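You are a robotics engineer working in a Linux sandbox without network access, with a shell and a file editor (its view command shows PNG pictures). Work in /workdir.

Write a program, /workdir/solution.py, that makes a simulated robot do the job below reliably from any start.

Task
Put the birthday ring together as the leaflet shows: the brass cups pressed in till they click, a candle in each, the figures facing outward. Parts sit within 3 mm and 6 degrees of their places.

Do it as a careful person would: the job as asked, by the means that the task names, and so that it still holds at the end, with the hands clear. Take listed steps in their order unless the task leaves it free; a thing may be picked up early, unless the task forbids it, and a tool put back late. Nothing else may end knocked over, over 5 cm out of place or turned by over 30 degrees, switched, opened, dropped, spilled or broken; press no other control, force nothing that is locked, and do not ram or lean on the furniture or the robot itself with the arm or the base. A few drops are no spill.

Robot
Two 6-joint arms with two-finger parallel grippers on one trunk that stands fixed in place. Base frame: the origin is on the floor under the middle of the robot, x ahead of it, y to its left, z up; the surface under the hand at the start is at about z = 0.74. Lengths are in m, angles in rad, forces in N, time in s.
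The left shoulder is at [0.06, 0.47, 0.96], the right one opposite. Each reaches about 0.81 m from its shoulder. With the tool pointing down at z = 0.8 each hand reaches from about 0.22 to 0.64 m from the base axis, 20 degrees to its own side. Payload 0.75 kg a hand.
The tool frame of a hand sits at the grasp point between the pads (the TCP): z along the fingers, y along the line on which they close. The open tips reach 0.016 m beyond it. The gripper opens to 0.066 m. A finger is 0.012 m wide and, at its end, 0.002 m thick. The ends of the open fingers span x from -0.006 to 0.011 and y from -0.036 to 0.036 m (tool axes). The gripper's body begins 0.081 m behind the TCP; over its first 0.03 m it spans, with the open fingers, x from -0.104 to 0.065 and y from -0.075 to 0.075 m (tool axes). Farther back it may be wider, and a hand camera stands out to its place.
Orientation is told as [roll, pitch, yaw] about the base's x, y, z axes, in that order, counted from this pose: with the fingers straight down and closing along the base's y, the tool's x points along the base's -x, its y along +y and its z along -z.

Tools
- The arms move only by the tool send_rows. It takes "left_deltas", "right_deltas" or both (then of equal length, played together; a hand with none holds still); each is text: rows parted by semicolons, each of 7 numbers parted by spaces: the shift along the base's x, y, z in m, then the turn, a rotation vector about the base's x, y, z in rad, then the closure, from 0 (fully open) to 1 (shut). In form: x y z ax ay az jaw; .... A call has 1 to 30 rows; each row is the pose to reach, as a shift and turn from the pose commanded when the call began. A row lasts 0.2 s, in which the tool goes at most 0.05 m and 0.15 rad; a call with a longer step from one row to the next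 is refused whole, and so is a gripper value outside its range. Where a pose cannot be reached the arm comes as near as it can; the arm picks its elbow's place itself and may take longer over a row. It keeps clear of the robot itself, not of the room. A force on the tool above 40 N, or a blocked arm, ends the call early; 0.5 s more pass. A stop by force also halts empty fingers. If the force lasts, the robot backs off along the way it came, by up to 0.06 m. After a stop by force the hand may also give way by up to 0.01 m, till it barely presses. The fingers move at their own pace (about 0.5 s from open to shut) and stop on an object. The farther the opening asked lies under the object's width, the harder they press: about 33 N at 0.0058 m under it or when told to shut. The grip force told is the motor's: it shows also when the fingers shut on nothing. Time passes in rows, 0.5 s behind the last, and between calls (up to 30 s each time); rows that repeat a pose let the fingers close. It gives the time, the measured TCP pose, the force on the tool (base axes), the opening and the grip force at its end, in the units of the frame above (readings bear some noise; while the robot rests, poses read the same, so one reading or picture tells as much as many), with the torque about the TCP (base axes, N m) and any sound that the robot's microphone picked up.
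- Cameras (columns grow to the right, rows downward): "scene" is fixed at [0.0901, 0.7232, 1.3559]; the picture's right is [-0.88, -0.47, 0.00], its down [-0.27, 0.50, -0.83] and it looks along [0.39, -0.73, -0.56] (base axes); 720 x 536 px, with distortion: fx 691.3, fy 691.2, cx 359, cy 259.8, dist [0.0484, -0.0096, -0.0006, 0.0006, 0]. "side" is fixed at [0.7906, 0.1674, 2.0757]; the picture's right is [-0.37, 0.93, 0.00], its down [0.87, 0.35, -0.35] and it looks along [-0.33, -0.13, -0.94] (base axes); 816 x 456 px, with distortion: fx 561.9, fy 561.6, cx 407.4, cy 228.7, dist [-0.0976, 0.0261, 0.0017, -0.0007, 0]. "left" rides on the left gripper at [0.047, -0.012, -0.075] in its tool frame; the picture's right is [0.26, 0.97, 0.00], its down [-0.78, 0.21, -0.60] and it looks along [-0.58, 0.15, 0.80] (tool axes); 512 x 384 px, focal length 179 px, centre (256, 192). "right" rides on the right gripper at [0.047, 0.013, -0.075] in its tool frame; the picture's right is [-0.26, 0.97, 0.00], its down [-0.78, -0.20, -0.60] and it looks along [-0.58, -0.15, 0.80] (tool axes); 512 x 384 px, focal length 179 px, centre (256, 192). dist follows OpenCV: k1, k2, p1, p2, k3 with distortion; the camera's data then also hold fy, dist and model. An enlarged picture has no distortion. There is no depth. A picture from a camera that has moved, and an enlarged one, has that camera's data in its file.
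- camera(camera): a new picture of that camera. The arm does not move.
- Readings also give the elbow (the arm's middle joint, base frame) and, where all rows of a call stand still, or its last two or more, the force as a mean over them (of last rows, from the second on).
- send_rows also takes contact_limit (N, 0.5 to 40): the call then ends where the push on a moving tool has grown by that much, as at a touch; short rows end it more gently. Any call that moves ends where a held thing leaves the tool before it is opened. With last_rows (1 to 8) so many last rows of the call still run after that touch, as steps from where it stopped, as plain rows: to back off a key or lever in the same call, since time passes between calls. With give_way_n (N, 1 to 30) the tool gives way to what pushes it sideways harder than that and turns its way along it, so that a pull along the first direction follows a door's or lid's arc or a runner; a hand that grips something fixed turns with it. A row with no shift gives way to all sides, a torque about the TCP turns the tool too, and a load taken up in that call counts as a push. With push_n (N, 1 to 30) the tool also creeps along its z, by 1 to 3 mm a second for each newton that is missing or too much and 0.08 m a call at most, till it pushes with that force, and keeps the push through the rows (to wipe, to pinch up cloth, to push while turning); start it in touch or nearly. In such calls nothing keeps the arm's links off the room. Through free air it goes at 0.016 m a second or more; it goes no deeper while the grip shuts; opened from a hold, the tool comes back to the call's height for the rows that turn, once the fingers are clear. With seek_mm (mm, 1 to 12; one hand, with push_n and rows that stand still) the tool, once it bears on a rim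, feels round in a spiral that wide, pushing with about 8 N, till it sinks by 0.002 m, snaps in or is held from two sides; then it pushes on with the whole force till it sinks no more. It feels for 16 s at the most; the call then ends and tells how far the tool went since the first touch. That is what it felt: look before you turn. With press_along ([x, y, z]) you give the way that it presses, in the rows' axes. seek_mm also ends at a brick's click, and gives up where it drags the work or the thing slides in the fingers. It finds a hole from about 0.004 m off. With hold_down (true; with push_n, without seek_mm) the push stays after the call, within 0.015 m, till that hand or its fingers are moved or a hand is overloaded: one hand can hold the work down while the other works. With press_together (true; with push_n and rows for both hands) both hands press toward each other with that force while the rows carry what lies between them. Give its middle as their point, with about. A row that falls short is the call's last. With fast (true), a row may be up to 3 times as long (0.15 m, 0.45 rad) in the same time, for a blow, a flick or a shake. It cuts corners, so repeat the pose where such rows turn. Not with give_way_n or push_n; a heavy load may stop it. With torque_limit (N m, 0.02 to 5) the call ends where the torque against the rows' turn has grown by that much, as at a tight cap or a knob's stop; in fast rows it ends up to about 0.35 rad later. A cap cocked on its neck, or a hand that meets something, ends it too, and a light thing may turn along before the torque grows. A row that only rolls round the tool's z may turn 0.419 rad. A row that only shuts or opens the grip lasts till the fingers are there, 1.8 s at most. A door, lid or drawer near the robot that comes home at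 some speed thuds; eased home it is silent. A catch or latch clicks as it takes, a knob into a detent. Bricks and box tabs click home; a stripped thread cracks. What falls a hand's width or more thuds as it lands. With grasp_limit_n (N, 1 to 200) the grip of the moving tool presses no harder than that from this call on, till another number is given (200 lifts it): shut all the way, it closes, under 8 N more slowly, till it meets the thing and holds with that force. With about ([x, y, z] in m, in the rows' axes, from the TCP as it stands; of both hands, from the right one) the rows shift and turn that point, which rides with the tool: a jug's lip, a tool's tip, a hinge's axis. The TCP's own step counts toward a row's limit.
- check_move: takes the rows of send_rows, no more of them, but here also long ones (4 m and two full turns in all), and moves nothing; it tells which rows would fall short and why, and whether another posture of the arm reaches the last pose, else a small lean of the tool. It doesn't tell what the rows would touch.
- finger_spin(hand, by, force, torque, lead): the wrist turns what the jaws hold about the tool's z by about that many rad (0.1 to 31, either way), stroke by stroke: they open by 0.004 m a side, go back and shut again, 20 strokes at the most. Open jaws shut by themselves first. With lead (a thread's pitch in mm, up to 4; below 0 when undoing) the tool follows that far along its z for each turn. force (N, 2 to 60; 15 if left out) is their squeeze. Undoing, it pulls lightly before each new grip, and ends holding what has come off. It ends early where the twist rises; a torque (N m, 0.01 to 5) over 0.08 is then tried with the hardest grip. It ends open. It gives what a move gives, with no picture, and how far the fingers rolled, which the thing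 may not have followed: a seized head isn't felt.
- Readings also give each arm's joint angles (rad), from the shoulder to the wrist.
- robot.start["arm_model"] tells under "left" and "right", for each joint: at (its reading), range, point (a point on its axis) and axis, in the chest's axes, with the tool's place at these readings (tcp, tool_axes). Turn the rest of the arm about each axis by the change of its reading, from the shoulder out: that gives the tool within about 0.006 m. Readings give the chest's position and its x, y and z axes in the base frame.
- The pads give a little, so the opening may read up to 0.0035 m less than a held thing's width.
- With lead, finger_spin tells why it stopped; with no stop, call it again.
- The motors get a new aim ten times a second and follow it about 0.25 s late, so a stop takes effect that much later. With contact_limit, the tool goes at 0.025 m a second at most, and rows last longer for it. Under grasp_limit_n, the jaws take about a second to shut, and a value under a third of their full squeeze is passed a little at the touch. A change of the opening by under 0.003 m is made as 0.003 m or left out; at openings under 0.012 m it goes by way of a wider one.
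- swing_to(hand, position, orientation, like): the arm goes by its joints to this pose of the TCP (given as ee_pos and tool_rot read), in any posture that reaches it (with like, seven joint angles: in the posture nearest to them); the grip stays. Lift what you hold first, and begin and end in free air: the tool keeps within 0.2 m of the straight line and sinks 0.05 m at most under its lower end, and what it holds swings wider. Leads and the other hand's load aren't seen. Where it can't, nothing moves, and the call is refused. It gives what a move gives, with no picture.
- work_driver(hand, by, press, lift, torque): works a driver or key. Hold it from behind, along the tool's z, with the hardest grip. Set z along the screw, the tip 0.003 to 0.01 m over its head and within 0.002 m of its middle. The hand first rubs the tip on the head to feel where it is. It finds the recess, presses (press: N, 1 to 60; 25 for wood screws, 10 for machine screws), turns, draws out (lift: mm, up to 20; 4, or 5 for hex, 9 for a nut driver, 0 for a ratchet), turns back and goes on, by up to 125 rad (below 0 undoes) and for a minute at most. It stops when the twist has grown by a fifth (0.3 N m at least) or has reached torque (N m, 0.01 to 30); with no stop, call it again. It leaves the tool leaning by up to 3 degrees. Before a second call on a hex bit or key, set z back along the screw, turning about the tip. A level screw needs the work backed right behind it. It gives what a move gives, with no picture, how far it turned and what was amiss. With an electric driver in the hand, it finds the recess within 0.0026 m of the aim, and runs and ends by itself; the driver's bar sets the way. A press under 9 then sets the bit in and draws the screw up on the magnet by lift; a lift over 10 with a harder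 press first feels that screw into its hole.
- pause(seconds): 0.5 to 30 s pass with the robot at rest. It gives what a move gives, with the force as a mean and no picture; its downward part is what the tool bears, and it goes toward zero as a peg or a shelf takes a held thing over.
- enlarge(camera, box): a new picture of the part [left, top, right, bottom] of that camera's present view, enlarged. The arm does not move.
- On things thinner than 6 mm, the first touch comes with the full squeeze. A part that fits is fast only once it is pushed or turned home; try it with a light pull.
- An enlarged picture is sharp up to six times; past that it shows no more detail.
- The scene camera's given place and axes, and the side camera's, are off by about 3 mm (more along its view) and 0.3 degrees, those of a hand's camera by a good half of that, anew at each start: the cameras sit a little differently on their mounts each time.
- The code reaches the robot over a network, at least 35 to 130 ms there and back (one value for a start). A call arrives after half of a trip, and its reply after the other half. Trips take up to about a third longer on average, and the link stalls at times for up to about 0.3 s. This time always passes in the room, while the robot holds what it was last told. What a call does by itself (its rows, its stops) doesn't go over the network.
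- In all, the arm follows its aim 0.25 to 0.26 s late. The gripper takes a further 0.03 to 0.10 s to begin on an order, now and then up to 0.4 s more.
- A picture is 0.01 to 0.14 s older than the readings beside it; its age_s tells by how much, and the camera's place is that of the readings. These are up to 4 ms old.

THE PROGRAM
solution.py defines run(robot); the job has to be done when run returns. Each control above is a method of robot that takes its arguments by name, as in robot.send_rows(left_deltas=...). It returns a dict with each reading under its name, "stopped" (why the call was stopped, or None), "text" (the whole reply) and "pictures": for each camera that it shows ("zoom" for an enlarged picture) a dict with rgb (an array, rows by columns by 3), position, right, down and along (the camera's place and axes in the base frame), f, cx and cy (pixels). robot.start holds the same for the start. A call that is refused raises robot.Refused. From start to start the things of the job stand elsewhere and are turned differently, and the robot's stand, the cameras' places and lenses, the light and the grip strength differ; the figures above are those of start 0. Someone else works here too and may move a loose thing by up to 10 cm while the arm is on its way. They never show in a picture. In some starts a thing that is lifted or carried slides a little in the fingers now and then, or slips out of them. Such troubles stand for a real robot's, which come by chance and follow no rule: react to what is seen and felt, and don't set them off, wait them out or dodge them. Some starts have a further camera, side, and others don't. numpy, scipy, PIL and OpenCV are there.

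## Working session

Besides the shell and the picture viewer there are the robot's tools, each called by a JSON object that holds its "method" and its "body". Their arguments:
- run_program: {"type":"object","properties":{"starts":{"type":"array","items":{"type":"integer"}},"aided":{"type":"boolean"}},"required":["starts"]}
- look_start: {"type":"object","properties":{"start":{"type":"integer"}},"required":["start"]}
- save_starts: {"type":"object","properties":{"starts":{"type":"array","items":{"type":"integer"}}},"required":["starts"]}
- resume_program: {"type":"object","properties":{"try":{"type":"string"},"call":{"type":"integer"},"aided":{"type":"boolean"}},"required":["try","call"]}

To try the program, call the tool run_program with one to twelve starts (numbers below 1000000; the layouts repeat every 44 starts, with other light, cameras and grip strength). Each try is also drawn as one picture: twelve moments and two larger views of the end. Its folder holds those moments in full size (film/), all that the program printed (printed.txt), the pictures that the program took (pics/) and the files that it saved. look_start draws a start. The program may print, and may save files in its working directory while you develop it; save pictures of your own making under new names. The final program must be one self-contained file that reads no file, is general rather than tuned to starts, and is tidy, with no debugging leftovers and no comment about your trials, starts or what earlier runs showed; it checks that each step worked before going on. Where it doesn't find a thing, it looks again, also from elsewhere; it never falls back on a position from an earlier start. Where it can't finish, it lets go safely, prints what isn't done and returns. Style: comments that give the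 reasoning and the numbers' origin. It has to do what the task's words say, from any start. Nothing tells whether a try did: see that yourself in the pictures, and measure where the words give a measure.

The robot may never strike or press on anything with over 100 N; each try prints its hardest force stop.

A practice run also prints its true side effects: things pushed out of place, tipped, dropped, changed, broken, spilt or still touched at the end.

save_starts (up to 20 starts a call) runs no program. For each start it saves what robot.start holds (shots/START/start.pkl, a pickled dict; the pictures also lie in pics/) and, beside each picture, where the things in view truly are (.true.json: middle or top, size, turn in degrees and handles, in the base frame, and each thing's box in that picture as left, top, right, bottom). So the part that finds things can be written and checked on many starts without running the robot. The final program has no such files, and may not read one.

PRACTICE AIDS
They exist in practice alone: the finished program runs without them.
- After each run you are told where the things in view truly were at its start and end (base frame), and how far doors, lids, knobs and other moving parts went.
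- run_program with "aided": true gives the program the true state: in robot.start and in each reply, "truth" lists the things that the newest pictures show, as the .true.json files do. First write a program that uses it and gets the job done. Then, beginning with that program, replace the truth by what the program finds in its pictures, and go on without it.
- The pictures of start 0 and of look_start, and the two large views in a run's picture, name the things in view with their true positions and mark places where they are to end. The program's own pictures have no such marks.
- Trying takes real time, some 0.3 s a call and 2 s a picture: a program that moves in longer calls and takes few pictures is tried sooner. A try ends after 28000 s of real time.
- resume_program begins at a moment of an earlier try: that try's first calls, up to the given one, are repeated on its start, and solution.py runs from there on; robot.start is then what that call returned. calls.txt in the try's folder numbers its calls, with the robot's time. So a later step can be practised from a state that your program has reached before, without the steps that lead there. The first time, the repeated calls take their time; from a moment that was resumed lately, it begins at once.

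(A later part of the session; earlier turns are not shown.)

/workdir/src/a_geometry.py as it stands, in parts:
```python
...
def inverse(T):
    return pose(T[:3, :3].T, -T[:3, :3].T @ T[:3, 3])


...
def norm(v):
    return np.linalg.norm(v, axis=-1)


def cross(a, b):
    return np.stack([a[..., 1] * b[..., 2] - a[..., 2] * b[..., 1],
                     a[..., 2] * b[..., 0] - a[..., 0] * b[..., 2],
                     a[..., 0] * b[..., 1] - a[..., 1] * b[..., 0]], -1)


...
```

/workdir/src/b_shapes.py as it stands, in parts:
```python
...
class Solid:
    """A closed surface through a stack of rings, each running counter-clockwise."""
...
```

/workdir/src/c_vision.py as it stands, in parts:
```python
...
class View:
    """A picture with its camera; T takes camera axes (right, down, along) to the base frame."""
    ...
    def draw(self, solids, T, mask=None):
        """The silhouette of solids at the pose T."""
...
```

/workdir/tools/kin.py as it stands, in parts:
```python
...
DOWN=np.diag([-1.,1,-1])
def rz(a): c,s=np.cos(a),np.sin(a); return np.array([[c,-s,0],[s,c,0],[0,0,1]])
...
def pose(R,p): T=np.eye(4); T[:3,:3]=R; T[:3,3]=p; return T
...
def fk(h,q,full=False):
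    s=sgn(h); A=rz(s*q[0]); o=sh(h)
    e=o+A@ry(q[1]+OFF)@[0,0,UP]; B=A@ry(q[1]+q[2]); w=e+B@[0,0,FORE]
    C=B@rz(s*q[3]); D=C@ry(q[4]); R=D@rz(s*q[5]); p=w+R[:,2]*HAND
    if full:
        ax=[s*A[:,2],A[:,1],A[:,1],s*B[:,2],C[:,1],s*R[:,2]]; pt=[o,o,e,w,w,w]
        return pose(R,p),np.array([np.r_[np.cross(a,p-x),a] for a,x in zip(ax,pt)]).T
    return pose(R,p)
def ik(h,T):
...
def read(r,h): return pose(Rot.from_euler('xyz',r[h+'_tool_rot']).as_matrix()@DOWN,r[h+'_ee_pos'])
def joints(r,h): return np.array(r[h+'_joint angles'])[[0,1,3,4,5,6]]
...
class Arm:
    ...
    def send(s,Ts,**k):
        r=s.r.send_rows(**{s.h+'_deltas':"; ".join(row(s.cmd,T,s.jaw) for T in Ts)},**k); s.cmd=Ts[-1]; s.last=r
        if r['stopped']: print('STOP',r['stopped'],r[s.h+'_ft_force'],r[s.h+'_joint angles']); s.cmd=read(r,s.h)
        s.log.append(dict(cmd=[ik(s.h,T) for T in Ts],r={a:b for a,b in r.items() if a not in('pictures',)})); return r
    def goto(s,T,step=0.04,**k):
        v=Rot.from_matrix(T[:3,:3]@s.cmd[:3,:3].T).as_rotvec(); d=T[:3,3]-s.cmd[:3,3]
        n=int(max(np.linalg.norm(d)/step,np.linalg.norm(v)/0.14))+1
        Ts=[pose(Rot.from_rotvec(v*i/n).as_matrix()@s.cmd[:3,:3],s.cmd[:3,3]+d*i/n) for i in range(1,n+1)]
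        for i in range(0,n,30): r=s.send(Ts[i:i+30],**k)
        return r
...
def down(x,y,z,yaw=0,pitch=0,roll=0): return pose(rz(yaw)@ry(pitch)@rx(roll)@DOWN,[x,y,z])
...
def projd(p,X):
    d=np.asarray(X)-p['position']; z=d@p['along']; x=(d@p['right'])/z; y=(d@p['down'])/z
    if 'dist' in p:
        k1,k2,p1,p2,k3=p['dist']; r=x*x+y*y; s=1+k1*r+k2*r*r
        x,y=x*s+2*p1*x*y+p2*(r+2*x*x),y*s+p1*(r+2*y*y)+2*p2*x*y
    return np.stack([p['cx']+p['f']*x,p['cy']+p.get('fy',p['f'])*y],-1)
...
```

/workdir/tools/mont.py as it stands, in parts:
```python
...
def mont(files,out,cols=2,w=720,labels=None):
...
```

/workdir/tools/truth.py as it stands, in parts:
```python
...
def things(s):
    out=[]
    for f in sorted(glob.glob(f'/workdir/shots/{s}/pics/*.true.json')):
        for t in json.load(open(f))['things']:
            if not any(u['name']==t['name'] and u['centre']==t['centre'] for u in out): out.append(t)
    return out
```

```bash
cd /workdir && cat solution.py; cat tools/dbg.py tools/mont.py tools/truth.py tools/calib_data.py tools/calib_fit.py
```

```text
import sys,pickle; sys.path.insert(0,'/workdir/tools')
from kin import *
np.set_printoptions(precision=1,suppress=True,linewidth=200)
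def run(robot):
    rng=np.random.default_rng(1); h='right'; A=Arm(robot,h); Arm(robot,'left').goto(down(0.25,0.62,1.08))
    b=np.array([3.5,22,-11,3.5,7,3.5])*1e-3
    S={'none':[], 'B':np.linspace(1.5,.5,7),'C':np.repeat(np.linspace(1.5,.5,7),2),'D':np.linspace(2.5,.6,14),'E':np.linspace(2.2,.6,26),'F':np.linspace(3,.5,8),'G':np.repeat(np.linspace(2,.6,12),2)}
    out=[]
    for P in (down(0.33,-0.15,0.87,0.8),down(0.42,0.0,0.87,0.9,-0.3)):
        A.goto(P); q0=ik(h,P)
        for name,amp in S.items():
            E=[];X=[]
            for k in range(10):
                T=pose(P[:3,:3],P[:3,3]+rng.uniform(-.012,.012,3)); q=ik(h,T)
                sg=(-1)**(np.arange(len(amp))//(2 if name in'CG' else 1))
                r=A.send([T]+[fk(h,q+b*a*s) for a,s in zip(amp,sg)]+[T])
                E.append(ik(h,read(r,h))-q); X.append(rz(-q[0])@(read(r,h)[:3,3]-T[:3,3]))
            out.append(f"{name} mean {np.mean(E,0)*1e3} sd {np.std(E,0)*1e3} xyz {np.std(X,0)*1e3}")
    open('out.txt','w').write('\n'.join(out)+'\n')
import sys; sys.path[:0]=['/workdir/src','/workdir/tools']
from c_vision import *
import pickle,glob,time,json
from mont import mont
np.set_printoptions(precision=2,suppress=True,linewidth=200)
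def overlay(view,items,scale=1):
    im=cv2.resize(view.raw,None,fx=scale,fy=scale,interpolation=cv2.INTER_CUBIC) if scale!=1 else view.raw.copy()
    for it in items:
        b=it if isinstance(it,Body) else Body(it[0],it[1],None)
        for pts,n,c in outline_points(view,b,view.hidden,4.0/scale):
            for u in (view.project(pts)+0.5)*scale-0.5: cv2.circle(im,(int(round(u[0])),int(round(u[1]))),0 if scale==1 else 1,(0,255,255) if c!='blue' else (255,255,0),-1)
    return im
def truth_bodies(truth):
    out=[];qi=0
    for t in truth:
        n=t['name'];c=t['centre'];T=flat(c[0],c[1],t['yaw']*DEG)
        if 'quarter' in n: out.append((QUARTERS[qi],T@pose(None,(0,0.0088,0)))); qi+=1
        elif 'cup' in n: out.append(('cup',T))
        elif 'candle' in n: out.append(('candle',shifted(T,UP*0.005)))
        else: out.append((n.split()[0],T))
    return out
import sys
from PIL import Image, ImageDraw
def mont(files,out,cols=2,w=720,labels=None):
    ims=[Image.open(f).convert('RGB') if isinstance(f,str) else (f if isinstance(f,Image.Image) else Image.fromarray(f)) for f in files]
    ims=[im.resize((w,int(im.size[1]*w/im.size[0])),Image.LANCZOS) if im.size[0]!=w else im.copy() for im in ims]
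    h=max(im.size[1] for im in ims)
    rows=(len(ims)+cols-1)//cols
    W=Image.new('RGB',(cols*w,rows*h))
    for k,im in enumerate(ims):
        t=labels[k] if labels else (files[k].split('/')[-1] if isinstance(files[k],str) else str(k))
        ImageDraw.Draw(im).text((4,4),t,fill=(255,0,255))
        W.paste(im,((k%cols)*w,(k//cols)*h))
    W.save(out)
if __name__=='__main__':
    mont(sys.argv[4:],sys.argv[1],int(sys.argv[2]),int(sys.argv[3]))
import json,glob
def things(s):
    out=[]
    for f in sorted(glob.glob(f'/workdir/shots/{s}/pics/*.true.json')):
        for t in json.load(open(f))['things']:
            if not any(u['name']==t['name'] and u['centre']==t['centre'] for u in out): out.append(t)
    return out
from dbg import *
import kin
out={}
ims=[]
for s in (0,7,29):
    L=pickle.load(open(f'/workdir/runs/008_start{s}/log.pkl','rb'))
    TB=[b for b in truth_bodies(L['truth'])]
    Q={k:T for k,T in TB if k in QUARTERS}; small=[b for b in TB if b[0] not in QUARTERS and b[0]!='candle']
    for rnd in range(2):
      acc={k:[] for k in Q}
      for h in('left','right'):
        st=np.array([p['pic']['rgb'].max(2) for p in L[h]]); hid=cv2.dilate(cv2.morphologyEx((np.percentile(st,85,axis=0)<85).astype(np.uint8),cv2.MORPH_OPEN,np.ones((3,3))),np.ones((9,9)))
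        white=np.median([table_white(p['pic']['rgb']) for p in L[h]],0)
        R=[]
        for i,p in enumerate(L[h]):
            v=View(p['pic'],white); v.hidden=hid; T0=v.T.copy(); best=None
            starts=[np.zeros(3)]+[np.array(x)*0.06 for x in([1,0,0],[-1,0,0],[0,1,0],[0,-1,0])]
            for w in starts:
                v.T=nudged(T0,np.r_[0,0,0,w])
                B=[Body(k,T,spread([4e-4,4e-4,1e-5],[1e-5,1e-5,.006])) for k,T in Q.items()]+[Body(k,T,spread([4e-4,4e-4,1e-5],[1e-5,1e-5,.006])) for k,T in small]
                H=fit([v],B,spread(.015,.06),reaches=(24,16,10,6,3,3))
                sc=sum(b.matched for b in B)/max(sum(b.count for b in B),100)
                if best is None or sc>best[0]: best=(sc,v.T.copy(),B,H)
                if sc>0.7: break
            sc,v.T,B,H=best; C=np.linalg.inv(H)[:6,:6]
            X=inverse(p['T'])@T0
            R.append(dict(q=p['q'],qc=p['qc'],d=p.get('d'),T=p['T'],Tc=T0,true=v.T.copy(),C=C,sc=sc,X=X))
            if sc>.6:
                for b in B[:4]:
                    if b.count>60: acc[b.kind].append(difference(b.T,b.before))
            if rnd and i%17==0 and s==7: ims.append(overlay(v,B))
        out[s,h]=R
        if rnd:
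            E=np.array([difference(r['true']@inverse(r['X']),r['T']) for r in R if r['sc']>.6])
            print(s,h,len(E),np.median([r['sc'] for r in R]).round(2),'mean',E.mean(0)*1000,'sd',E.std(0)*1000,'fit sd',np.median([np.sqrt(np.diag(r['C'])) for r in R],0)*1000)
      for k in Q:
        if acc[k]: Q[k]=nudged(Q[k],np.mean(acc[k],0))
pickle.dump(out,open('/workdir/calib.pkl','wb')); mont(ims,'/tmp/a.png',3,512)
from dbg import *
import kin
from scipy.optimize import least_squares
D=pickle.load(open('/workdir/calib.pkl','rb'))
def grav(h,q):
    a=q[1]+kin.OFF; b=q[1]+q[2]; T,J=kin.fk(h,q,True)
    w=T[:3,3]-T[:3,2]*0.2; com=T[:3,3]-T[:3,2]*0.12
    hand=-(J[2]+np.cross(J[3:].T,com-T[:3,3])[:,2])  # lever of hand mass
    lever=hand.copy()*0.8; lever[1]+=0.3*np.sin(a)*(0.4+0.9)+0.15*np.sin(b)*0.9; lever[2]+=0.15*np.sin(b)*0.9
    return lever*9.81
for (s,h),R in D.items():
    R=[r for r in R if r['sc']>.8]
    for r in R: r['qe']=kin.ik(h,r['T']); r['g']=grav(h,r['qe']); r['W']=np.linalg.cholesky(np.linalg.inv(r['C']*0.25+np.diag([3e-4]*3+[1e-3]*3)**2)).T
    X=R[0]['X']
    for name,use in(('off+eye',[0,1]),('+base',[0,1,2]),('+sag',[0,1,3]),('+play',[0,1,3,4]),('+gain',[0,1,3,5]),('all',[0,1,2,3,4,5])):
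        sig=np.array([[.05]*6,[.002]*3+[.004]*3,[.005]*3+[.01]*3,[.02]*6,[.01]*6,[.03]*6]); m=np.zeros((6,1)); m[use]=1
        def res(x,raw=False):
            P=x.reshape(6,6)*sig*m; o=[]
            for r in R:
                q=r['qe']; dq=P[0]+P[3]*r['g']+P[4]*np.tanh((r['qc']-q-[0,0,-.01,0,0,0])/.004)+P[5]*(q-[.9,.5,1.4,0,1.3,.5])
                T=nudged(np.eye(4),P[2])@kin.fk(h,q+dq)@X@nudged(np.eye(4),P[1]); e=difference(r['true'],T)
                o.append(difference(r['true']@inverse(X),T@inverse(X)) if raw else r['W']@e)
            return np.array(o) if raw else np.r_[np.ravel(o),x]
        o=least_squares(res,np.zeros(36),max_nfev=6); P=o.x.reshape(6,6)*sig*1000
        print(s,h,name,'chi',round(np.mean(o.fun**2),2),'sd',res(o.x,True).std(0)*1000)
        if name in('+sag','all'): print('     ',*[P[i].round(1) for i in use])
```

View /workdir/start0/pics/000_scene.png

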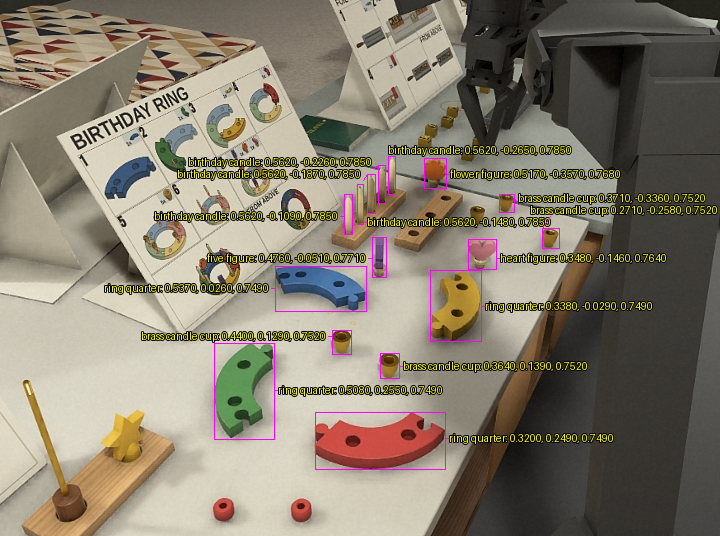

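View /workdir/start0/pics/000_right.png

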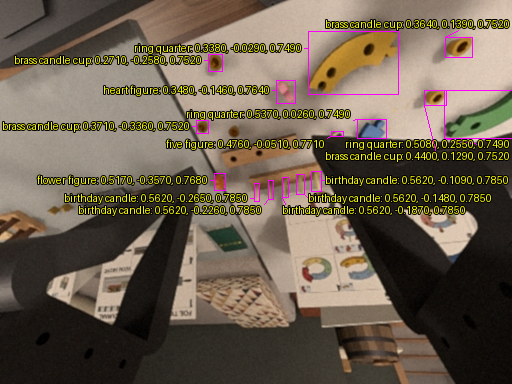

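```bash
cd /workdir && cat > solution.py <<'EOF'
import sys,pickle; sys.path.insert(0,'/workdir/tools')
from kin import *
np.set_printoptions(precision=1,suppress=True,linewidth=200)
def run(robot):
    rng=np.random.default_rng(1); h='right'; A=Arm(robot,h); Arm(robot,'left').goto(down(0.25,0.62,1.08))
    b=np.array([3.5,22,-11,3.5,7,3.5])*1e-3
    S={'none':[], 'B':np.linspace(1.5,.5,7),'C':np.repeat(np.linspace(1.5,.5,7),2),'D':np.linspace(2.2,.6,14),'G':np.repeat(np.linspace(1.8,.6,12),2),'comp':None}
    f=open('out.txt','w')
    for P in (down(0.33,-0.15,0.87,0.8),down(0.42,0.0,0.87,0.9,-0.3)):
        A.goto(P); q0=ik(h,P)
        for name,amp in S.items():
            E=[];X=[]
            for k in range(8):
                T=pose(P[:3,:3],P[:3,3]+rng.uniform(-.012,.012,3)); q=ik(h,T)
                if amp is None:
                    # closed loop: joints approached from one side, with feedback
                    r=A.send([fk(h,q-2*b)]*2,fast=True); qc=q+0.6*b
                    r=A.send([fk(h,qc)]*2,fast=True); es=[]
                    for it in range(4):
                        e=q-ik(h,read(r,h)); es.append(e*1e3); qc=qc+0.8*e
                        r=A.send([fk(h,qc)],fast=True)
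                    if k<3: f.write(str(np.array(es))+'\n')
                else:
                    sg=(-1)**(np.arange(len(amp))//(2 if name in'CG' else 1))
                    r=A.send([T]+[fk(h,q+b*a*s) for a,s in zip(amp,sg)]+[T],fast=True)
                E.append(ik(h,read(r,h))-q); X.append(rz(-q[0])@(read(r,h)[:3,3]-T[:3,3]))
            f.write(f"{name} mean {np.mean(E,0)*1e3} sd {np.std(E,0)*1e3} xyz {np.std(X,0)*1e3}\n"); f.flush()
    f.write(r['text'])
EOF
```

```text
(no output)
```

{"method": "run_program", "body": {"starts": [0,29]}}

```text
start 0: the program ran to its end; ended at 361 s after 179 calls; force stops 0; side effects: none; picture: runs/010_start0/film.png
truly, at the start (base frame, m): ring quarter middle [0.537, 0.026, 0.749], turned -174.0 degrees; ring quarter middle [0.508, 0.255, 0.749], turned -63.0 degrees; ring quarter middle [0.338, -0.029, 0.749], turned 105.0 degrees; ring quarter middle [0.32, 0.249, 0.749], turned 37.0 degrees; birthday candle middle [0.562, -0.109, 0.785], turned 180.0 degrees; birthday candle middle [0.562, -0.148, 0.785], turned 180.0 degrees; birthday candle middle [0.562, -0.187, 0.785], turned 180.0 degrees; birthday candle middle [0.562, -0.226, 0.785], turned 180.0 degrees; birthday candle middle [0.562, -0.265, 0.785], turned 180.0 degrees; heart figure middle [0.348, -0.146, 0.764], turned 26.0 degrees; flower figure middle [0.517, -0.357, 0.768], turned 3.0 degrees; five figure middle [0.476, -0.051, 0.771], turned -64.0 degrees; brass candle cup middle [0.44, 0.129, 0.752], turned 69.0 degrees; brass candle cup middle [0.364, 0.139, 0.752], turned -6.0 degrees; brass candle cup middle [0.271, -0.258, 0.752], turned 144.0 degrees; brass candle cup middle [0.371, -0.336, 0.752], turned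 -170.0 degrees
truly, at the end (base frame, m): ring quarter middle [0.537, 0.026, 0.749], turned -174.0 degrees; ring quarter middle [0.508, 0.255, 0.749], turned -63.0 degrees; ring quarter middle [0.338, -0.029, 0.749], turned 105.0 degrees; ring quarter middle [0.32, 0.249, 0.749], turned 37.0 degrees; birthday candle middle [0.562, -0.109, 0.785], turned 180.0 degrees; birthday candle middle [0.562, -0.148, 0.785], turned 180.0 degrees; birthday candle middle [0.562, -0.187, 0.785], turned 180.0 degrees; birthday candle middle [0.562, -0.226, 0.785], turned 180.0 degrees; birthday candle middle [0.562, -0.265, 0.785], turned 180.0 degrees; heart figure middle [0.348, -0.146, 0.764], turned 26.0 degrees; flower figure middle [0.517, -0.357, 0.768], turned 3.0 degrees; five figure middle [0.476, -0.051, 0.771], turned -64.0 degrees; brass candle cup middle [0.44, 0.129, 0.752], turned 69.0 degrees; brass candle cup middle [0.364, 0.139, 0.752], turned -6.0 degrees; brass candle cup middle [0.271, -0.258, 0.752], turned 144.0 degrees; brass candle cup middle [0.371, -0.336, 0.752], turned -170.0 degrees

start 29: the program ran to its end; ended at 351 s after 179 calls; force stops 0; side effects: none; picture: runs/010_start29/film.png
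truly, at the start (base frame, m): ring quarter middle [0.47, -0.054, 0.749], turned 8.0 degrees; ring quarter middle [0.472, 0.058, 0.749], turned -16.0 degrees; ring quarter middle [0.234, 0.082, 0.749], turned -86.0 degrees; ring quarter middle [0.351, 0.221, 0.749], turned -177.0 degrees; birthday candle middle [0.505, -0.162, 0.785], turned -178.0 degrees; birthday candle middle [0.507, -0.201, 0.785], turned -178.0 degrees; birthday candle middle [0.508, -0.24, 0.785], turned -178.0 degrees; birthday candle middle [0.51, -0.279, 0.785], turned -178.0 degrees; birthday candle middle [0.512, -0.318, 0.785], turned -178.0 degrees; heart figure middle [0.225, -0.069, 0.764], turned 77.0 degrees; flower figure middle [0.276, -0.185, 0.768], turned -178.0 degrees; five figure middle [0.262, -0.244, 0.771], turned -142.0 degrees; brass candle cup middle [0.329, -0.176, 0.752], turned 16.0 degrees; brass candle cup middle [0.326, -0.249, 0.752], turned -173.0 degrees; brass candle cup middle [0.353, 0.134, 0.752], turned 42.0 degrees; brass candle cup middle [0.29, -0.069, 0.752], turned 5.0 degrees
truly, at the end (base frame, m): ring quarter middle [0.47, -0.054, 0.749], turned 8.0 degrees; ring quarter middle [0.472, 0.058, 0.749], turned -16.0 degrees; ring quarter middle [0.234, 0.082, 0.749], turned -86.0 degrees; ring quarter middle [0.351, 0.221, 0.749], turned -177.0 degrees; birthday candle middle [0.505, -0.162, 0.785], turned -178.0 degrees; birthday candle middle [0.507, -0.201, 0.785], turned -178.0 degrees; birthday candle middle [0.508, -0.24, 0.785], turned -178.0 degrees; birthday candle middle [0.51, -0.279, 0.785], turned -178.0 degrees; birthday candle middle [0.512, -0.318, 0.785], turned -178.0 degrees; heart figure middle [0.225, -0.069, 0.764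], turned 77.0 degrees; flower figure middle [0.276, -0.185, 0.768], turned -178.0 degrees; five figure middle [0.262, -0.244, 0.771], turned -142.0 degrees; brass candle cup middle [0.329, -0.176, 0.752], turned 16.0 degrees; brass candle cup middle [0.326, -0.249, 0.752], turned -173.0 degrees; brass candle cup middle [0.353, 0.134, 0.752], turned 42.0 degrees; brass candle cup middle [0.29, -0.069, 0.752], turned 5.0 degrees
```

```bash
cd /workdir && cat runs/010_start0/out.txt; echo; grep mean runs/010_start29/out.txt
```

```text
none mean [ -6.8   7.5  12.7  13.2   3.3 -12.1] sd [ 2.4 13.8  7.7  0.6  4.9  2.7] xyz [1.8 0.9 4.5]
B mean [ -6.2   1.5  14.5  13.5  -0.7 -12.1] sd [0.9 6.8 3.9 1.6 2.3 1.8] xyz [1.  0.6 2.3]
C mean [ -6.3   0.1  13.   14.9   1.2 -13.3] sd [1.8 3.9 5.2 2.3 3.4 3. ] xyz [1.2 0.6 1.2]
D mean [ -5.1   2.8  12.2  13.3   0.  -14.2] sd [2.2 1.9 2.2 1.5 3.4 3.1] xyz [0.5 0.9 1.3]
G mean [ -6.1   1.4  14.4  14.   -0.9 -14. ] sd [1.9 2.6 3.5 1.8 3.4 2.2] xyz [1.  1.  0.8]
[[  0.6   9.6 -18.  -14.7  -2.6   5.6]
 [  0.7   0.   -3.3  -6.3  -3.4   1.7]
 [  0.4  -3.2   3.9   2.1  -2.8   2.4]
 [  0.5  -3.1   4.1  -0.1  -2.    1.5]]
[[  6.2  10.1 -24.4 -17.3   3.2  13.2]
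 [  1.5   3.3  -5.1  -6.    0.1   1.6]
 [  0.6  -3.5   2.9  -2.3   0.8   2.8]
 [  0.5  -4.    4.   -2.3   0.1   2.7]]
[[  7.4   6.9 -13.6 -17.2  -1.4  14.5]
 [  2.7   0.1  -1.8  -8.7  -2.8   5.3]
 [ -0.2  -0.   -1.2  -0.4  -2.8   1. ]
 [ -1.1  -0.8   0.4  -0.2  -1.6   2. ]]
comp mean [ 1.7  2.8 -3.2 -2.7 -0.4  2.7] sd [1.8 1.6 2.2 2.3 2.5 2.7] xyz [0.6 0.4 0.3]
none mean [ -5.5   3.4  24.8  17.2  -4.1 -14.1] sd [ 2.8 20.3 10.5  2.2  6.1  3.1] xyz [1.2 1.3 8.9]
B mean [ -3.4  10.6  22.5  16.3  -6.4 -12.3] sd [1.3 9.8 7.  1.9 3.3 2.7] xyz [0.9 0.7 4.2]
C mean [ -3.9   7.9  23.9  18.   -8.  -15.2] sd [2.  3.3 4.5 2.4 4.1 3.4] xyz [0.9 1.  2. ]
D mean [ -5.4   8.1  27.3  19.1 -11.6 -16.5] sd [1.1 4.5 6.2 1.2 4.3 1.9] xyz [0.8 0.6 1.8]
G mean [ -5.    6.   27.6  17.2 -10.1 -14.7] sd [1.7 3.8 4.3 2.3 4.4 4.1] xyz [0.5 0.7 1.4]
[[  3.8   7.4 -30.8 -20.8  14.1  14.9]
 [  3.1   1.4 -12.6  -9.6   1.1   8.5]
 [  0.7  -4.9   5.8   1.5  -3.9   1.7]
 [  0.   -4.5   4.3   2.1   0.2  -0.2]]
[[  2.3  10.  -34.3 -14.7  10.3  15.7]
 [  2.1  -0.7  -4.7 -10.3   0.4   4.5]
 [ -1.   -3.6   2.6  -1.7  -1.9  -1. ]
 [ -1.5  -4.2   7.5   0.9  -3.3  -2.8]]
[[  4.1  17.7 -45.3 -16.   16.   15. ]
 [  0.9  -1.   -4.9  -8.6   1.3  -1.9]
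 [  0.8  -9.9  16.7  -5.6 -13.7   1.1]
 [  0.2 -10.5  17.9   3.2 -11.5   2.3]]
comp mean [ 0.8  4.7 -5.1 -4.7  2.1  2.3] sd [0.8 2.3 1.8 3.  3.  3.8] xyz [0.4 0.5 1.3]
time: 360.5
left_ee_pos: [0.2509, 0.6201, 1.0834]
left_tool_rot: [-0.024, -0.004, 0.0]
left_ft_force: [0.9, -0.7, -0.1]
left_ft_torque: [0.0, 0.03, 0.03]
left_gripper_width: 0.0661
left_finger_force: 0.1
left_joint angles: [-0.682, -0.372, 0.0, 1.871, 0.021, 1.656, -0.682]
left_elbow: [0.018, 0.4362, 1.2609]
right_ee_pos: [0.4282, 0.0067, 0.8792]
right_tool_rot: [-0.003, -0.297, 0.901]
right_ft_force: [-12.4, -16.8, -3.1]
right_ft_torque: [0.38, -0.2, -0.01]
right_gripper_width: 0.0661
right_finger_force: 0.0
right_joint angles: [0.916, 0.766, 0.0, 1.021, -0.01, 1.058, 0.017]
right_elbow: [0.2131, -0.271, 1.1349]
right joints allow a turn about the tool's z of: [2.967, -2.967]
chest position: [0.0001, -0.0001, 0.96]
chest axes: [[1.0, 0.0, 0.0], [0.0, 1.0, 0.0], [0.0, 0.0, 1.0]]
none mean [-5.6  8.7  8.1  6.1  0.6 -6.7] sd [ 2.9 12.7  7.6  0.6  4.   3. ] xyz [1.8 1.2 4.3]
B mean [-2.8  2.7 13.7  9.1 -3.7 -8.6] sd [1.9 6.  2.5 1.9 1.9 2.8] xyz [0.5 0.9 2.1]
C mean [-4.  -1.  13.9  9.1 -3.5 -6.9] sd [2.4 1.6 2.8 1.6 2.4 3.1] xyz [0.7 1.  0.9]
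D mean [-3.7  0.9 14.8  7.4 -6.7 -6.7] sd [2.  3.  2.9 1.4 2.8 2.2] xyz [0.6 0.8 0.9]
G mean [-3.3 -1.2 14.4  8.3 -5.6 -6.8] sd [1.7 2.8 3.5 2.4 2.  3.5] xyz [0.7 0.9 0.7]
comp mean [ 2.   2.5 -3.3 -3.   0.9  4.3] sd [1.2 1.7 1.3 1.7 2.6 3.5] xyz [0.4 0.4 0.7]
none mean [ -5.6   5.8  21.7  11.2 -12.8  -9.3] sd [ 4.  18.6  7.6  2.5  4.9  4.6] xyz [ 2.   2.  10.1]
B mean [ -4.5   6.9  26.6  12.9 -15.6 -11.4] sd [2.1 7.1 4.4 2.5 3.3 3.4] xyz [1.1 1.1 4. ]
C mean [ -2.9   8.1  20.2  13.2 -12.2  -9.2] sd [1.3 4.  4.7 1.1 3.9 2.6] xyz [1.  0.7 3. ]
D mean [ -2.8   8.1  26.6  10.3 -18.1  -8.3] sd [1.  5.8 4.3 2.2 3.5 2.9] xyz [0.8 0.8 2.7]
G mean [ -4.2   7.2  24.6  12.  -16.7 -11.2] sd [1.9 3.6 7.2 3.1 3.2 4.2] xyz [1.2 1.  1.7]
comp mean [ 1.1  2.9 -3.2 -3.4  0.7  3.8] sd [0.8 1.8 5.  2.6 5.2 4.1] xyz [0.8 0.3 1.6]
```

```bash
cd /workdir
cat > solution.py <<'EOF'
import sys,pickle; sys.path.insert(0,'/workdir/tools')
from kin import *
np.set_printoptions(precision=1,suppress=True,linewidth=200)
def run(robot):
    f=open('out.txt','w'); L={}
    def say(*a): print(*a,file=f,flush=True)
    def brief(r,h='right'): return '\n'.join(l for l in r['text'].split('\n') if not l.startswith(('left' if h=='right' else 'right','chest','right_elbow','right_joint')))
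    h='right'; A=Arm(robot,h); B=Arm(robot,'left')
    def swing(a,T):
        e=Rot.from_matrix(T[:3,:3]@DOWN).as_euler('xyz'); q=ik(a.h,T)
        r=robot.swing_to(hand=a.h,position=[float(x) for x in T[:3,3]],orientation=[float(x) for x in e],like=[float(x) for x in np.insert(q,2,0)]); a.cmd=T
        say('swing',r['time'],r['stopped'],(ik(a.h,read(r,a.h))-q)*1e3); return r
    r=swing(A,down(0.33,-0.30,1.0,0.5)); say(brief(r))
    r=swing(A,down(0.33,-0.30,1.0,0.5))
    r=swing(A,down(0.33,-0.30,0.99,0.5))
    say(robot.check_move(right_deltas="0 0 0.01 0 0 0 0; 0.5 0 0 0 0 0 0")['text'])
    sc=robot.start['pictures']['scene']; c=np.array(sc['position'])
    # left gripper seen squarely by the scene camera
    P=np.array([0.33,0.25,0.93]); d=(P-c)/np.linalg.norm(P-c); z=np.array([0,0,-1.]); z-=d*(d@z); z/=np.linalg.norm(z); o=np.cross(z,d)
    L['views']=[]
    for x in (o,-d,-o,d):
        T=pose(np.c_[x,np.cross(z,x),z],P)
        try: r=swing(B,T)
        except robot.Refused as e: say('refused',e); continue
        u=projd(dict(sc,**{k:np.array(sc[k]) for k in('position','right','down','along')}),P-z*0.07)
        box=[int(max(u[0]-130,0)),int(max(u[1]-110,0)),int(u[0]+130),int(u[1]+110)]
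        L['views'].append((read(r,'left'),robot.enlarge(camera='scene',box=box)['pictures']['zoom']))
    swing(B,down(0.36,0.3,0.88,-0.5))
    swing(A,down(0.30,-0.19,0.90,0.8))
    L['jaw']=[]
    for a in (A,B):
      for jaw in (0,.2,.4,.6,.8,1):
        a.jaw=jaw; r=a.send([a.cmd]*2); L['jaw'].append((a.h,jaw,r[a.h+'_gripper_width'],read(r,a.h),robot.camera(camera=a.h)['pictures'][a.h])); say(jaw,r['time'],r[a.h+'_gripper_width'],r[a.h+'_finger_force'])
    pickle.dump(L,open('log.pkl','wb'))
    # touch the bare table
    def raw(rows,**k):
        r=robot.send_rows(right_deltas="; ".join(" ".join(map(str,x)) for x in rows),**k); say('>>',rows[-1],k); say(brief(r)); return r
    swing(A,down(0.29,-0.19,0.83,0.8)); A.goto(down(0.29,-0.19,0.785,0.8)); say(brief(A.last))
    raw([[0,0,-0.005*i,0,0,0,1] for i in range(1,13)],contact_limit=6)
    raw([[0,0,0,0,0,0,1]]*3)
    raw([[0,0,0.01,0,0,0,1],[0,0,0.02,0,0,0,1]])
    raw([[0,0,-0.015,0,0,0,1]])
    raw([[0,0,0,0,0,0,1]]*10,push_n=10)
    raw([[0,0,0,0,0,0,1]]*3)
    raw([[0,0,0,0,0,0,1]]*10,push_n=25)
    raw([[0,0,0.01,0,0,0,1],[0,0,0.02,0,0,0,1]])
    raw([[0,0,-0.005*i,0,0,0,1] for i in range(1,13)])
    raw([[0,0,0.03,0,0,0,1],[0,0,0.06,0,0,0,1]])
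EOF
```

```text
(no output)
```

{"method": "run_program", "body": {"starts": [0]}}

```text
start 0: the program ran to its end; ended at 49 s after 50 calls; force stops 2, the hardest at 57 N; side effects: none; picture: runs/011_start0/film.png
truly, at the start (base frame, m): ring quarter middle [0.537, 0.026, 0.749], turned -174.0 degrees; ring quarter middle [0.508, 0.255, 0.749], turned -63.0 degrees; ring quarter middle [0.338, -0.029, 0.749], turned 105.0 degrees; ring quarter middle [0.32, 0.249, 0.749], turned 37.0 degrees; birthday candle middle [0.562, -0.109, 0.785], turned 180.0 degrees; birthday candle middle [0.562, -0.148, 0.785], turned 180.0 degrees; birthday candle middle [0.562, -0.187, 0.785], turned 180.0 degrees; birthday candle middle [0.562, -0.226, 0.785], turned 180.0 degrees; birthday candle middle [0.562, -0.265, 0.785], turned 180.0 degrees; heart figure middle [0.348, -0.146, 0.764], turned 26.0 degrees; flower figure middle [0.517, -0.357, 0.768], turned 3.0 degrees; five figure middle [0.476, -0.051, 0.771], turned -64.0 degrees; brass candle cup middle [0.44, 0.129, 0.752], turned 69.0 degrees; brass candle cup middle [0.364, 0.139, 0.752], turned -6.0 degrees; brass candle cup middle [0.271, -0.258, 0.752], turned 144.0 degrees; brass candle cup middle [0.371, -0.336, 0.752], turned -170.0 degrees
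truly, at the end (base frame, m): ring quarter middle [0.537, 0.026, 0.749], turned -174.0 degrees; ring quarter middle [0.508, 0.255, 0.749], turned -63.0 degrees; ring quarter middle [0.338, -0.029, 0.749], turned 105.0 degrees; ring quarter middle [0.32, 0.249, 0.749], turned 37.0 degrees; birthday candle middle [0.562, -0.109, 0.785], turned 180.0 degrees; birthday candle middle [0.562, -0.148, 0.785], turned 180.0 degrees; birthday candle middle [0.562, -0.187, 0.785], turned 180.0 degrees; birthday candle middle [0.562, -0.226, 0.785], turned 180.0 degrees; birthday candle middle [0.562, -0.265, 0.785], turned 180.0 degrees; heart figure middle [0.348, -0.146, 0.764], turned 26.0 degrees; flower figure middle [0.517, -0.357, 0.768], turned 3.0 degrees; five figure middle [0.476, -0.051, 0.771], turned -64.0 degrees; brass candle cup middle [0.44, 0.129, 0.752], turned 69.0 degrees; brass candle cup middle [0.364, 0.139, 0.752], turned -6.0 degrees; brass candle cup middle [0.271, -0.258, 0.752], turned 144.0 degrees; brass candle cup middle [0.371, -0.336, 0.752], turned -170.0 degrees
```

```bash
cd /workdir && cat runs/011_start0/out.txt | grep -v "joints allow\|finger_force\|gripper_width\|ft_torque"; rm -f /tmp/a.png; cd tools && python -c "
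from dbg import *
L=pickle.load(open('/workdir/runs/011_start0/log.pkl','rb'))
print([ (p['rgb'].shape,p['f']) for T,p in L['views']])
mont([p['rgb'] for T,p in L['views']],'/tmp/a.png',2,640)
"
```

```text
swing 1.4 None [ 3.2 30.6 -4.4  0.4  6.8  9. ]
time: 1.4
right_ee_pos: [0.3302, -0.2986, 0.9915]
right_tool_rot: [-0.002, 0.033, 0.494]
right_ft_force: [13.7, 8.7, 3.9]
swing 2.2 None [ 2.9 29.6  0.2  0.1  1.3  6.9]
swing 3.0 None [ 2.2 23.3 -5.4 -0.5  5.1  5.3]
right hand would fall short: row 2 (row 2: the arm is stretched; short by 0.239 m and 0.0 rad; no clear posture reaches the last pose from here)
swing 4.3 None [ 2.5  2.4 -8.1  7.1 -4.2 -7.2]
swing 6.4 None [ 1.6  5.8 -1.4  2.7 -0.9  5.6]
swing 8.4 None [ 1.1  6.   0.2  1.4 -1.   7.8]
swing 12.7 None [ 0.4  7.9  1.3  2.  -1.6 -4.4]
swing 15.8 None [ 1.  33.7 -1.1 -1.8  2.4  1. ]
swing 16.9 None [-1.7 -2.3 14.1 -3.1  7.4  5.8]
0 17.9 0.0661 0.0
0.2 19.0 0.0529 0.0
0.4 20.3 0.04 0.1
0.6 21.6 0.0259 0.1
0.8 22.9 0.013 0.1
1 24.1 0.0 25.8
0 25.5 0.0661 0.0
0.2 26.8 0.0529 0.2
0.4 28.0 0.04 0.1
0.6 29.3 0.0259 0.0
0.8 31.0 0.013 0.0
1 32.1 0.0 26.2
swing 33.3 None [-1.2 -2.  -3.  -2.7  5.2  4.6]
time: 34.3
right_ee_pos: [0.2893, -0.1909, 0.786]
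right_tool_rot: [-0.002, 0.0, 0.796]
right_ft_force: [3.3, 3.4, 6.5]
>> [0, 0, -0.06, 0, 0, 0, 1] {'contact_limit': 6}
time: 36.4
right_ee_pos: [0.2879, -0.1924, 0.7578]
right_tool_rot: [-0.003, 0.01, 0.798]
right_ft_force: [-3.9, -5.3, -0.5]
stopped in row 8 (right hand): the force on the tool changed by as much as was asked; the commanded pose now lies on the row's line, as far along as the tool got
>> [0, 0, 0, 0, 0, 0, 1] {}
time: 37.6
right_ee_pos: [0.2871, -0.1929, 0.758]
right_tool_rot: [0.0, 0.016, 0.799]
right_ft_force: [-4.1, -3.1, -1.4]
right_mean force: [-3.56, -3.23, -0.5]
>> [0, 0, 0.02, 0, 0, 0, 1] {}
time: 38.6
right_ee_pos: [0.2844, -0.197, 0.7687]
right_tool_rot: [-0.002, 0.04, 0.797]
right_ft_force: [1.7, 0.6, -10.7]
>> [0, 0, -0.015, 0, 0, 0, 1] {}
time: 39.4
right_ee_pos: [0.2883, -0.192, 0.7679]
right_tool_rot: [0.0, 0.01, 0.8]
right_ft_force: [-3.1, -1.3, 5.1]
>> [0, 0, 0, 0, 0, 0, 1] {'push_n': 10}
time: 42.0
right_ee_pos: [0.2883, -0.1921, 0.7579]
right_tool_rot: [0.002, 0.01, 0.8]
right_ft_force: [-4.0, -4.6, 14.7]
right_mean force: [-4.74, -5.22, 14.63]
>> [0, 0, 0, 0, 0, 0, 1] {}
time: 43.2
right_ee_pos: [0.2883, -0.1921, 0.7579]
right_tool_rot: [0.002, 0.01, 0.8]
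right_ft_force: [-5.2, -5.4, 15.9]
right_mean force: [-4.82, -5.13, 15.15]
>> [0, 0, 0, 0, 0, 0, 1] {'push_n': 25}
time: 44.5
right_ee_pos: [0.2893, -0.1928, 0.7583]
right_tool_rot: [0.001, 0.011, 0.801]
right_ft_force: [2.4, 1.5, 2.0]
right_mean force: [-6.64, -8.2, 26.07]
stops so far: 1, the hardest at 45 N
stopped in row 4 (right hand): the force on the tool passed its limit at 45 N (the readings are from after the stop); the commanded pose is now the measured one
>> [0, 0, 0.02, 0, 0, 0, 1] {}
time: 45.6
right_ee_pos: [0.2864, -0.1954, 0.7693]
right_tool_rot: [0.0, 0.028, 0.801]
right_ft_force: [3.5, 2.6, -10.8]
stops so far: 1, the hardest at 45 N
>> [0, 0, -0.06, 0, 0, 0, 1] {}
time: 48.1
right_ee_pos: [0.2897, -0.1905, 0.7577]
right_tool_rot: [-0.005, 0.0, 0.817]
right_ft_force: [-2.3, -2.2, 8.4]
stops so far: 2, the hardest at 57 N
stopped in row 9 (right hand): the force on the tool passed its limit at 57 N (the readings are from after the stop); the commanded pose is now the measured one
>> [0, 0, 0.06, 0, 0, 0, 1] {}
time: 49.1
right_ee_pos: [0.2861, -0.1961, 0.8083]
right_tool_rot: [0.002, 0.026, 0.801]
right_ft_force: [-2.6, -2.1, -10.6]
stops so far: 2, the hardest at 57 N
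[((540, 720, 3), 1699.1), ((540, 720, 3), 1699.1), ((540, 720, 3), 1699.1), ((540, 720, 3), 1699.1)]
```

View /tmp/a.png

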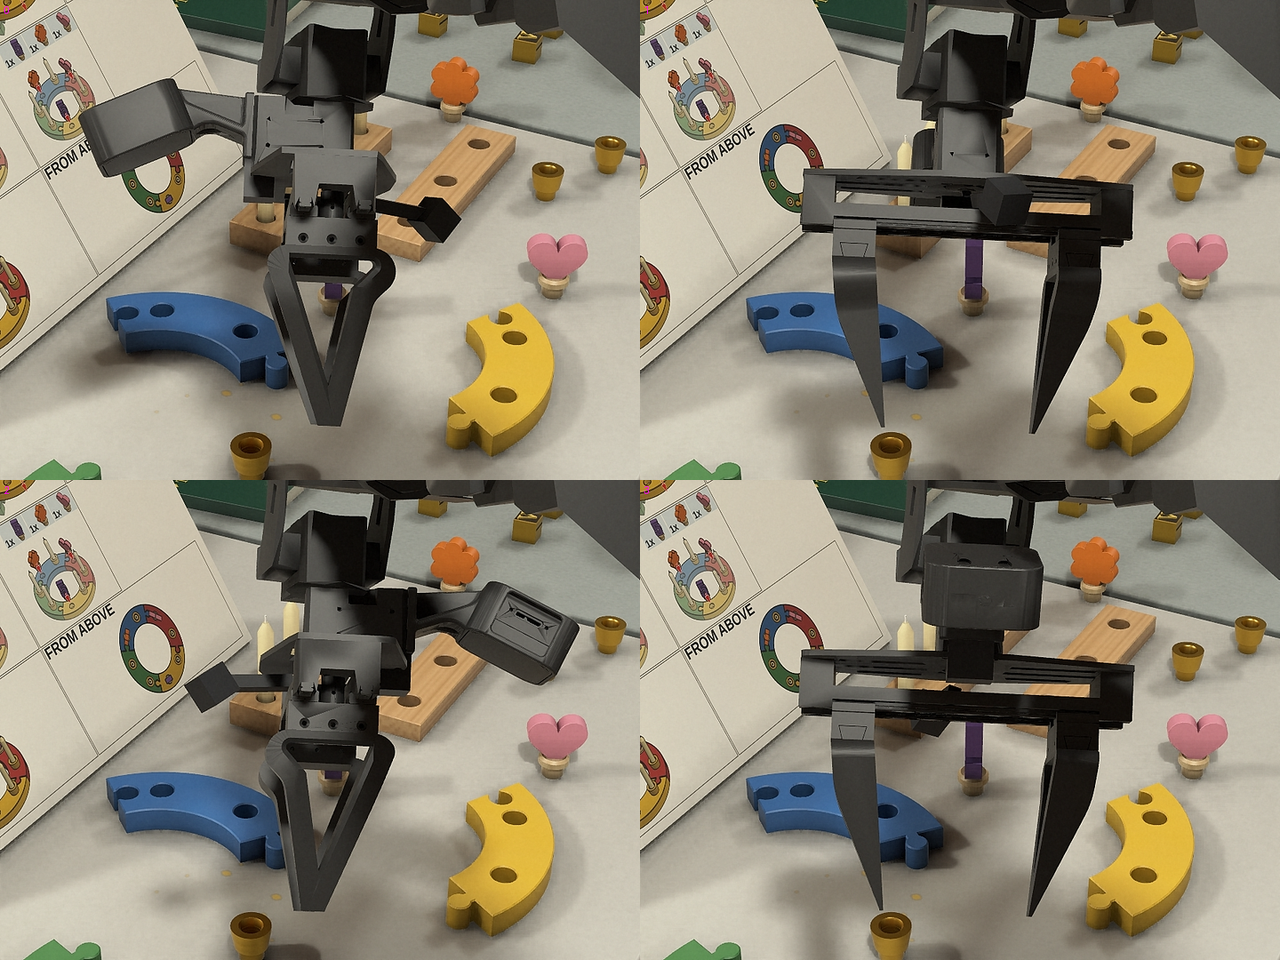

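```bash
cd /workdir
rm -f /tmp/a.png; cd tools && python -c "
from dbg import *
L=pickle.load(open('/workdir/runs/011_start0/log.pkl','rb'))
ims=[]
for h,jaw,w,T,p in [L['jaw'][i] for i in (0,3,5,6,8,10)]:
    v=View(p,np.ones(3)); S=[]
    for s in (1,-1):
        rings=[]
        for z,x0,x1,t in ((16,-6,6,2),(-46,-24,31,20),(-62,-20,20,20)):
            y0,y1=sorted((s*w*500,s*(w*500+t))); rings.append([(x0,y0,z),(x1,y0,z),(x1,y1,z),(x0,y1,z)])
        S.append(Solid(rings[::-1],'x'))
    m=v.draw(S,T); im=v.raw.copy(); im=(255*(im/255)**0.6).astype(np.uint8); c,_=cv2.findContours(m,cv2.RETR_LIST,cv2.CHAIN_APPROX_NONE); cv2.drawContours(im,c,-1,(0,255,0),1); ims.append(im)
    print(h,np.round(inverse(T)@v.T,4).tolist() if jaw==0 else '')
mont(ims,'/tmp/a.png',3,512)
"
```

```text
right [[-0.2561, -0.7756, -0.577, 0.047], [0.9667, -0.2059, -0.1523, 0.0116], [-0.0007, -0.5968, 0.8024, -0.0752], [0.0, 0.0, 0.0, 1.0]]
right 
right 
left [[0.2558, -0.7762, -0.5762, 0.0465], [0.9667, 0.2054, 0.1525, -0.0124], [-0.0001, -0.596, 0.803, -0.0759], [0.0, 0.0, 0.0, 1.0]]
left 
left 
```

View /tmp/a.png

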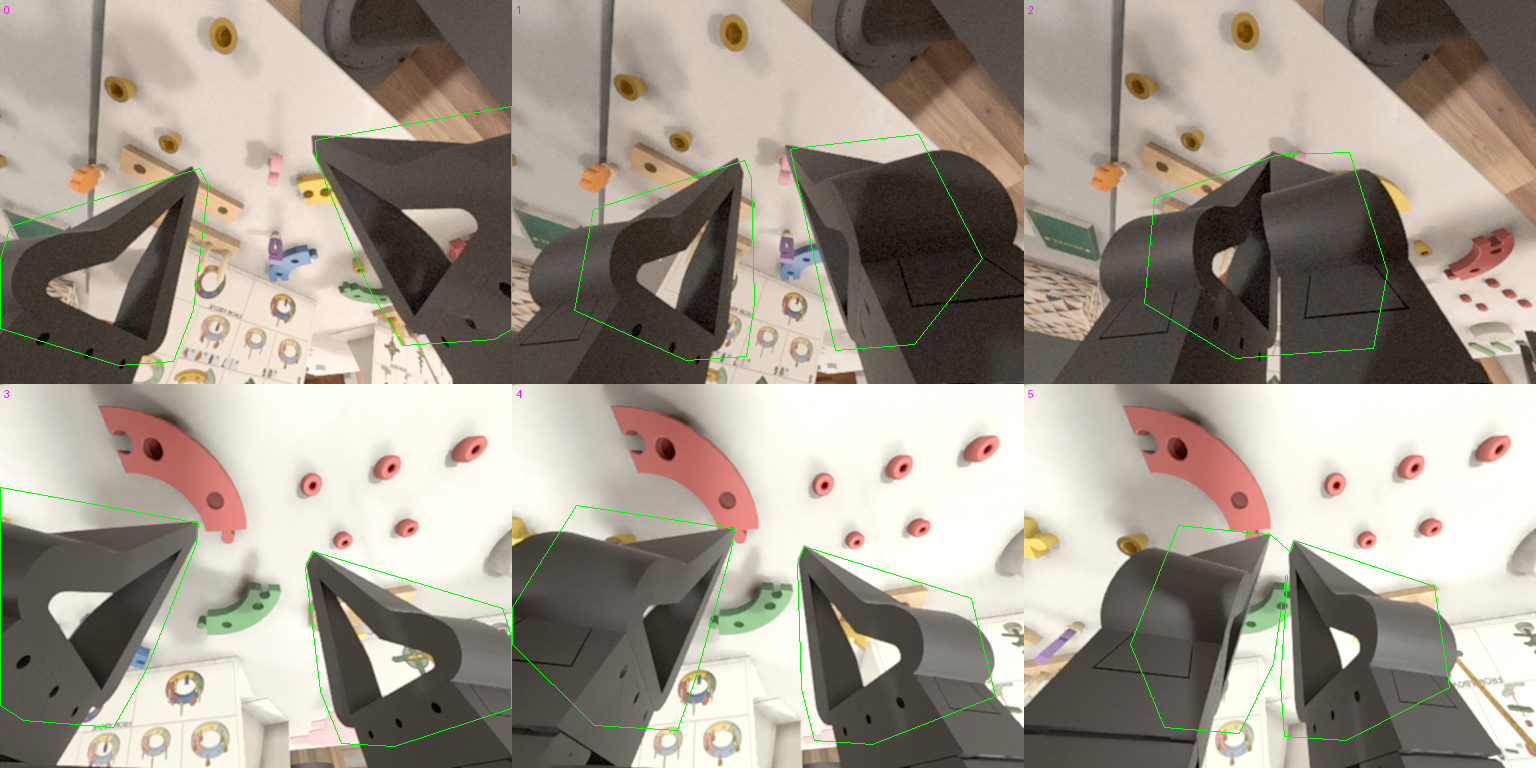

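```bash
cd /workdir/tools && df -h /workdir | tail -1; du -sh ../runs; python -c "
from dbg import *
import kin
from truth import things
R=[];X={'left':[],'right':[]}
for s in range(48):
    r=pickle.load(open(f'../shots/{s}/start.pkl','rb'))
    e=[norm(kin.fk(h,kin.joints(r,h))[:3,3]-r[h+'_ee_pos'])*1000 for h in('left','right')]
    th=things(s); q=[t['centre'][2] for t in th if 'quarter' in t['name']]
    R.append(e+list(r['chest position'])+[min(q),max(q)]+list(r['left_ee_pos'])+list(r['right_ee_pos']))
    for h in X: p=r['pictures'][h]; X[h].append(np.r_[(inverse(kin.read(r,h))@View(p,np.ones(3)).T)[:3,3]*1000,p['f'],p['cx'],p['cy']])
np.set_printoptions(precision=4)
R=np.array(R); print(R.min(0)); print(R.max(0))
for h in X: print(h,np.mean(X[h],0),np.std(X[h],0))
print(r.keys()); print(r['arm_model']['right'])
"
```

```text
/dev/vda        252G  2.2G   79G   3% /
550M	../runs
[ 0.0782  0.0994 -0.0002 -0.0002  0.9598  0.749   0.749   0.2697 -0.0272  0.9517  0.2755 -0.7472  0.981 ]
[ 0.9536  0.9853  0.0002  0.0003  0.9603  0.749   0.749   0.4084  0.3019  1.0824  0.4495 -0.0823  1.0837]
left [ 47.1755 -12.4967 -75.6807 178.7    256.     192.    ] [0.4701 0.5112 0.1327 0.     0.     0.    ]
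right [ 47.1774  12.4363 -75.3215 178.7    256.     192.    ] [0.6464 0.6446 0.1259 0.     0.     0.    ]
dict_keys(['stopped', 'text', 'time', 'left_ee_pos', 'left_tool_rot', 'left_ft_force', 'left_ft_torque', 'left_gripper_width', 'left_finger_force', 'left_joint angles', 'left_elbow', 'right_ee_pos', 'right_tool_rot', 'right_ft_force', 'right_ft_torque', 'right_gripper_width', 'right_finger_force', 'right_joint angles', 'right_elbow', 'chest position', 'chest axes', 'pictures', 'arm_model'])
{'at': [0.51609, -0.02269, 0.0, 1.6804, -0.00087, 1.49313, 0.51417], 'range': [[-3.05433, 3.05433], [-1.81514, 1.22173], [0.0, 0.0], [0.03491, 3.10669], [-3.05433, 3.05433], [-1.8326, 2.19911], [-3.05433, 3.05433]], 'point': [[0.06, -0.47, -0.0481], [0.06, -0.47, 0.0], [0.06, -0.47, 0.0], [0.1058, -0.444, 0.3013], [0.2791, -0.3457, 0.2839], [0.3658, -0.2965, 0.2753], [0.365, -0.2971, 0.1705]], 'axis': [[0.0, 0.0, 1.0], [-0.4935, 0.8698, 0.0], [0.0, 0.0, 0.0], [-0.4935, 0.8698, 0.0], [0.8665, 0.4916, -0.0868], [-0.4936, 0.8697, -0.0009], [-0.0076, -0.0053, -1.0]], 'slides': [False, False, False, False, False, False, False], 'tcp': [0.3643, -0.2976, 0.0755], 'tool_axes': [[-1.0, -0.0012, 0.0068], [-0.0012, 1.0, -0.0053], [-0.0068, -0.0053, -1.0]]}
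```

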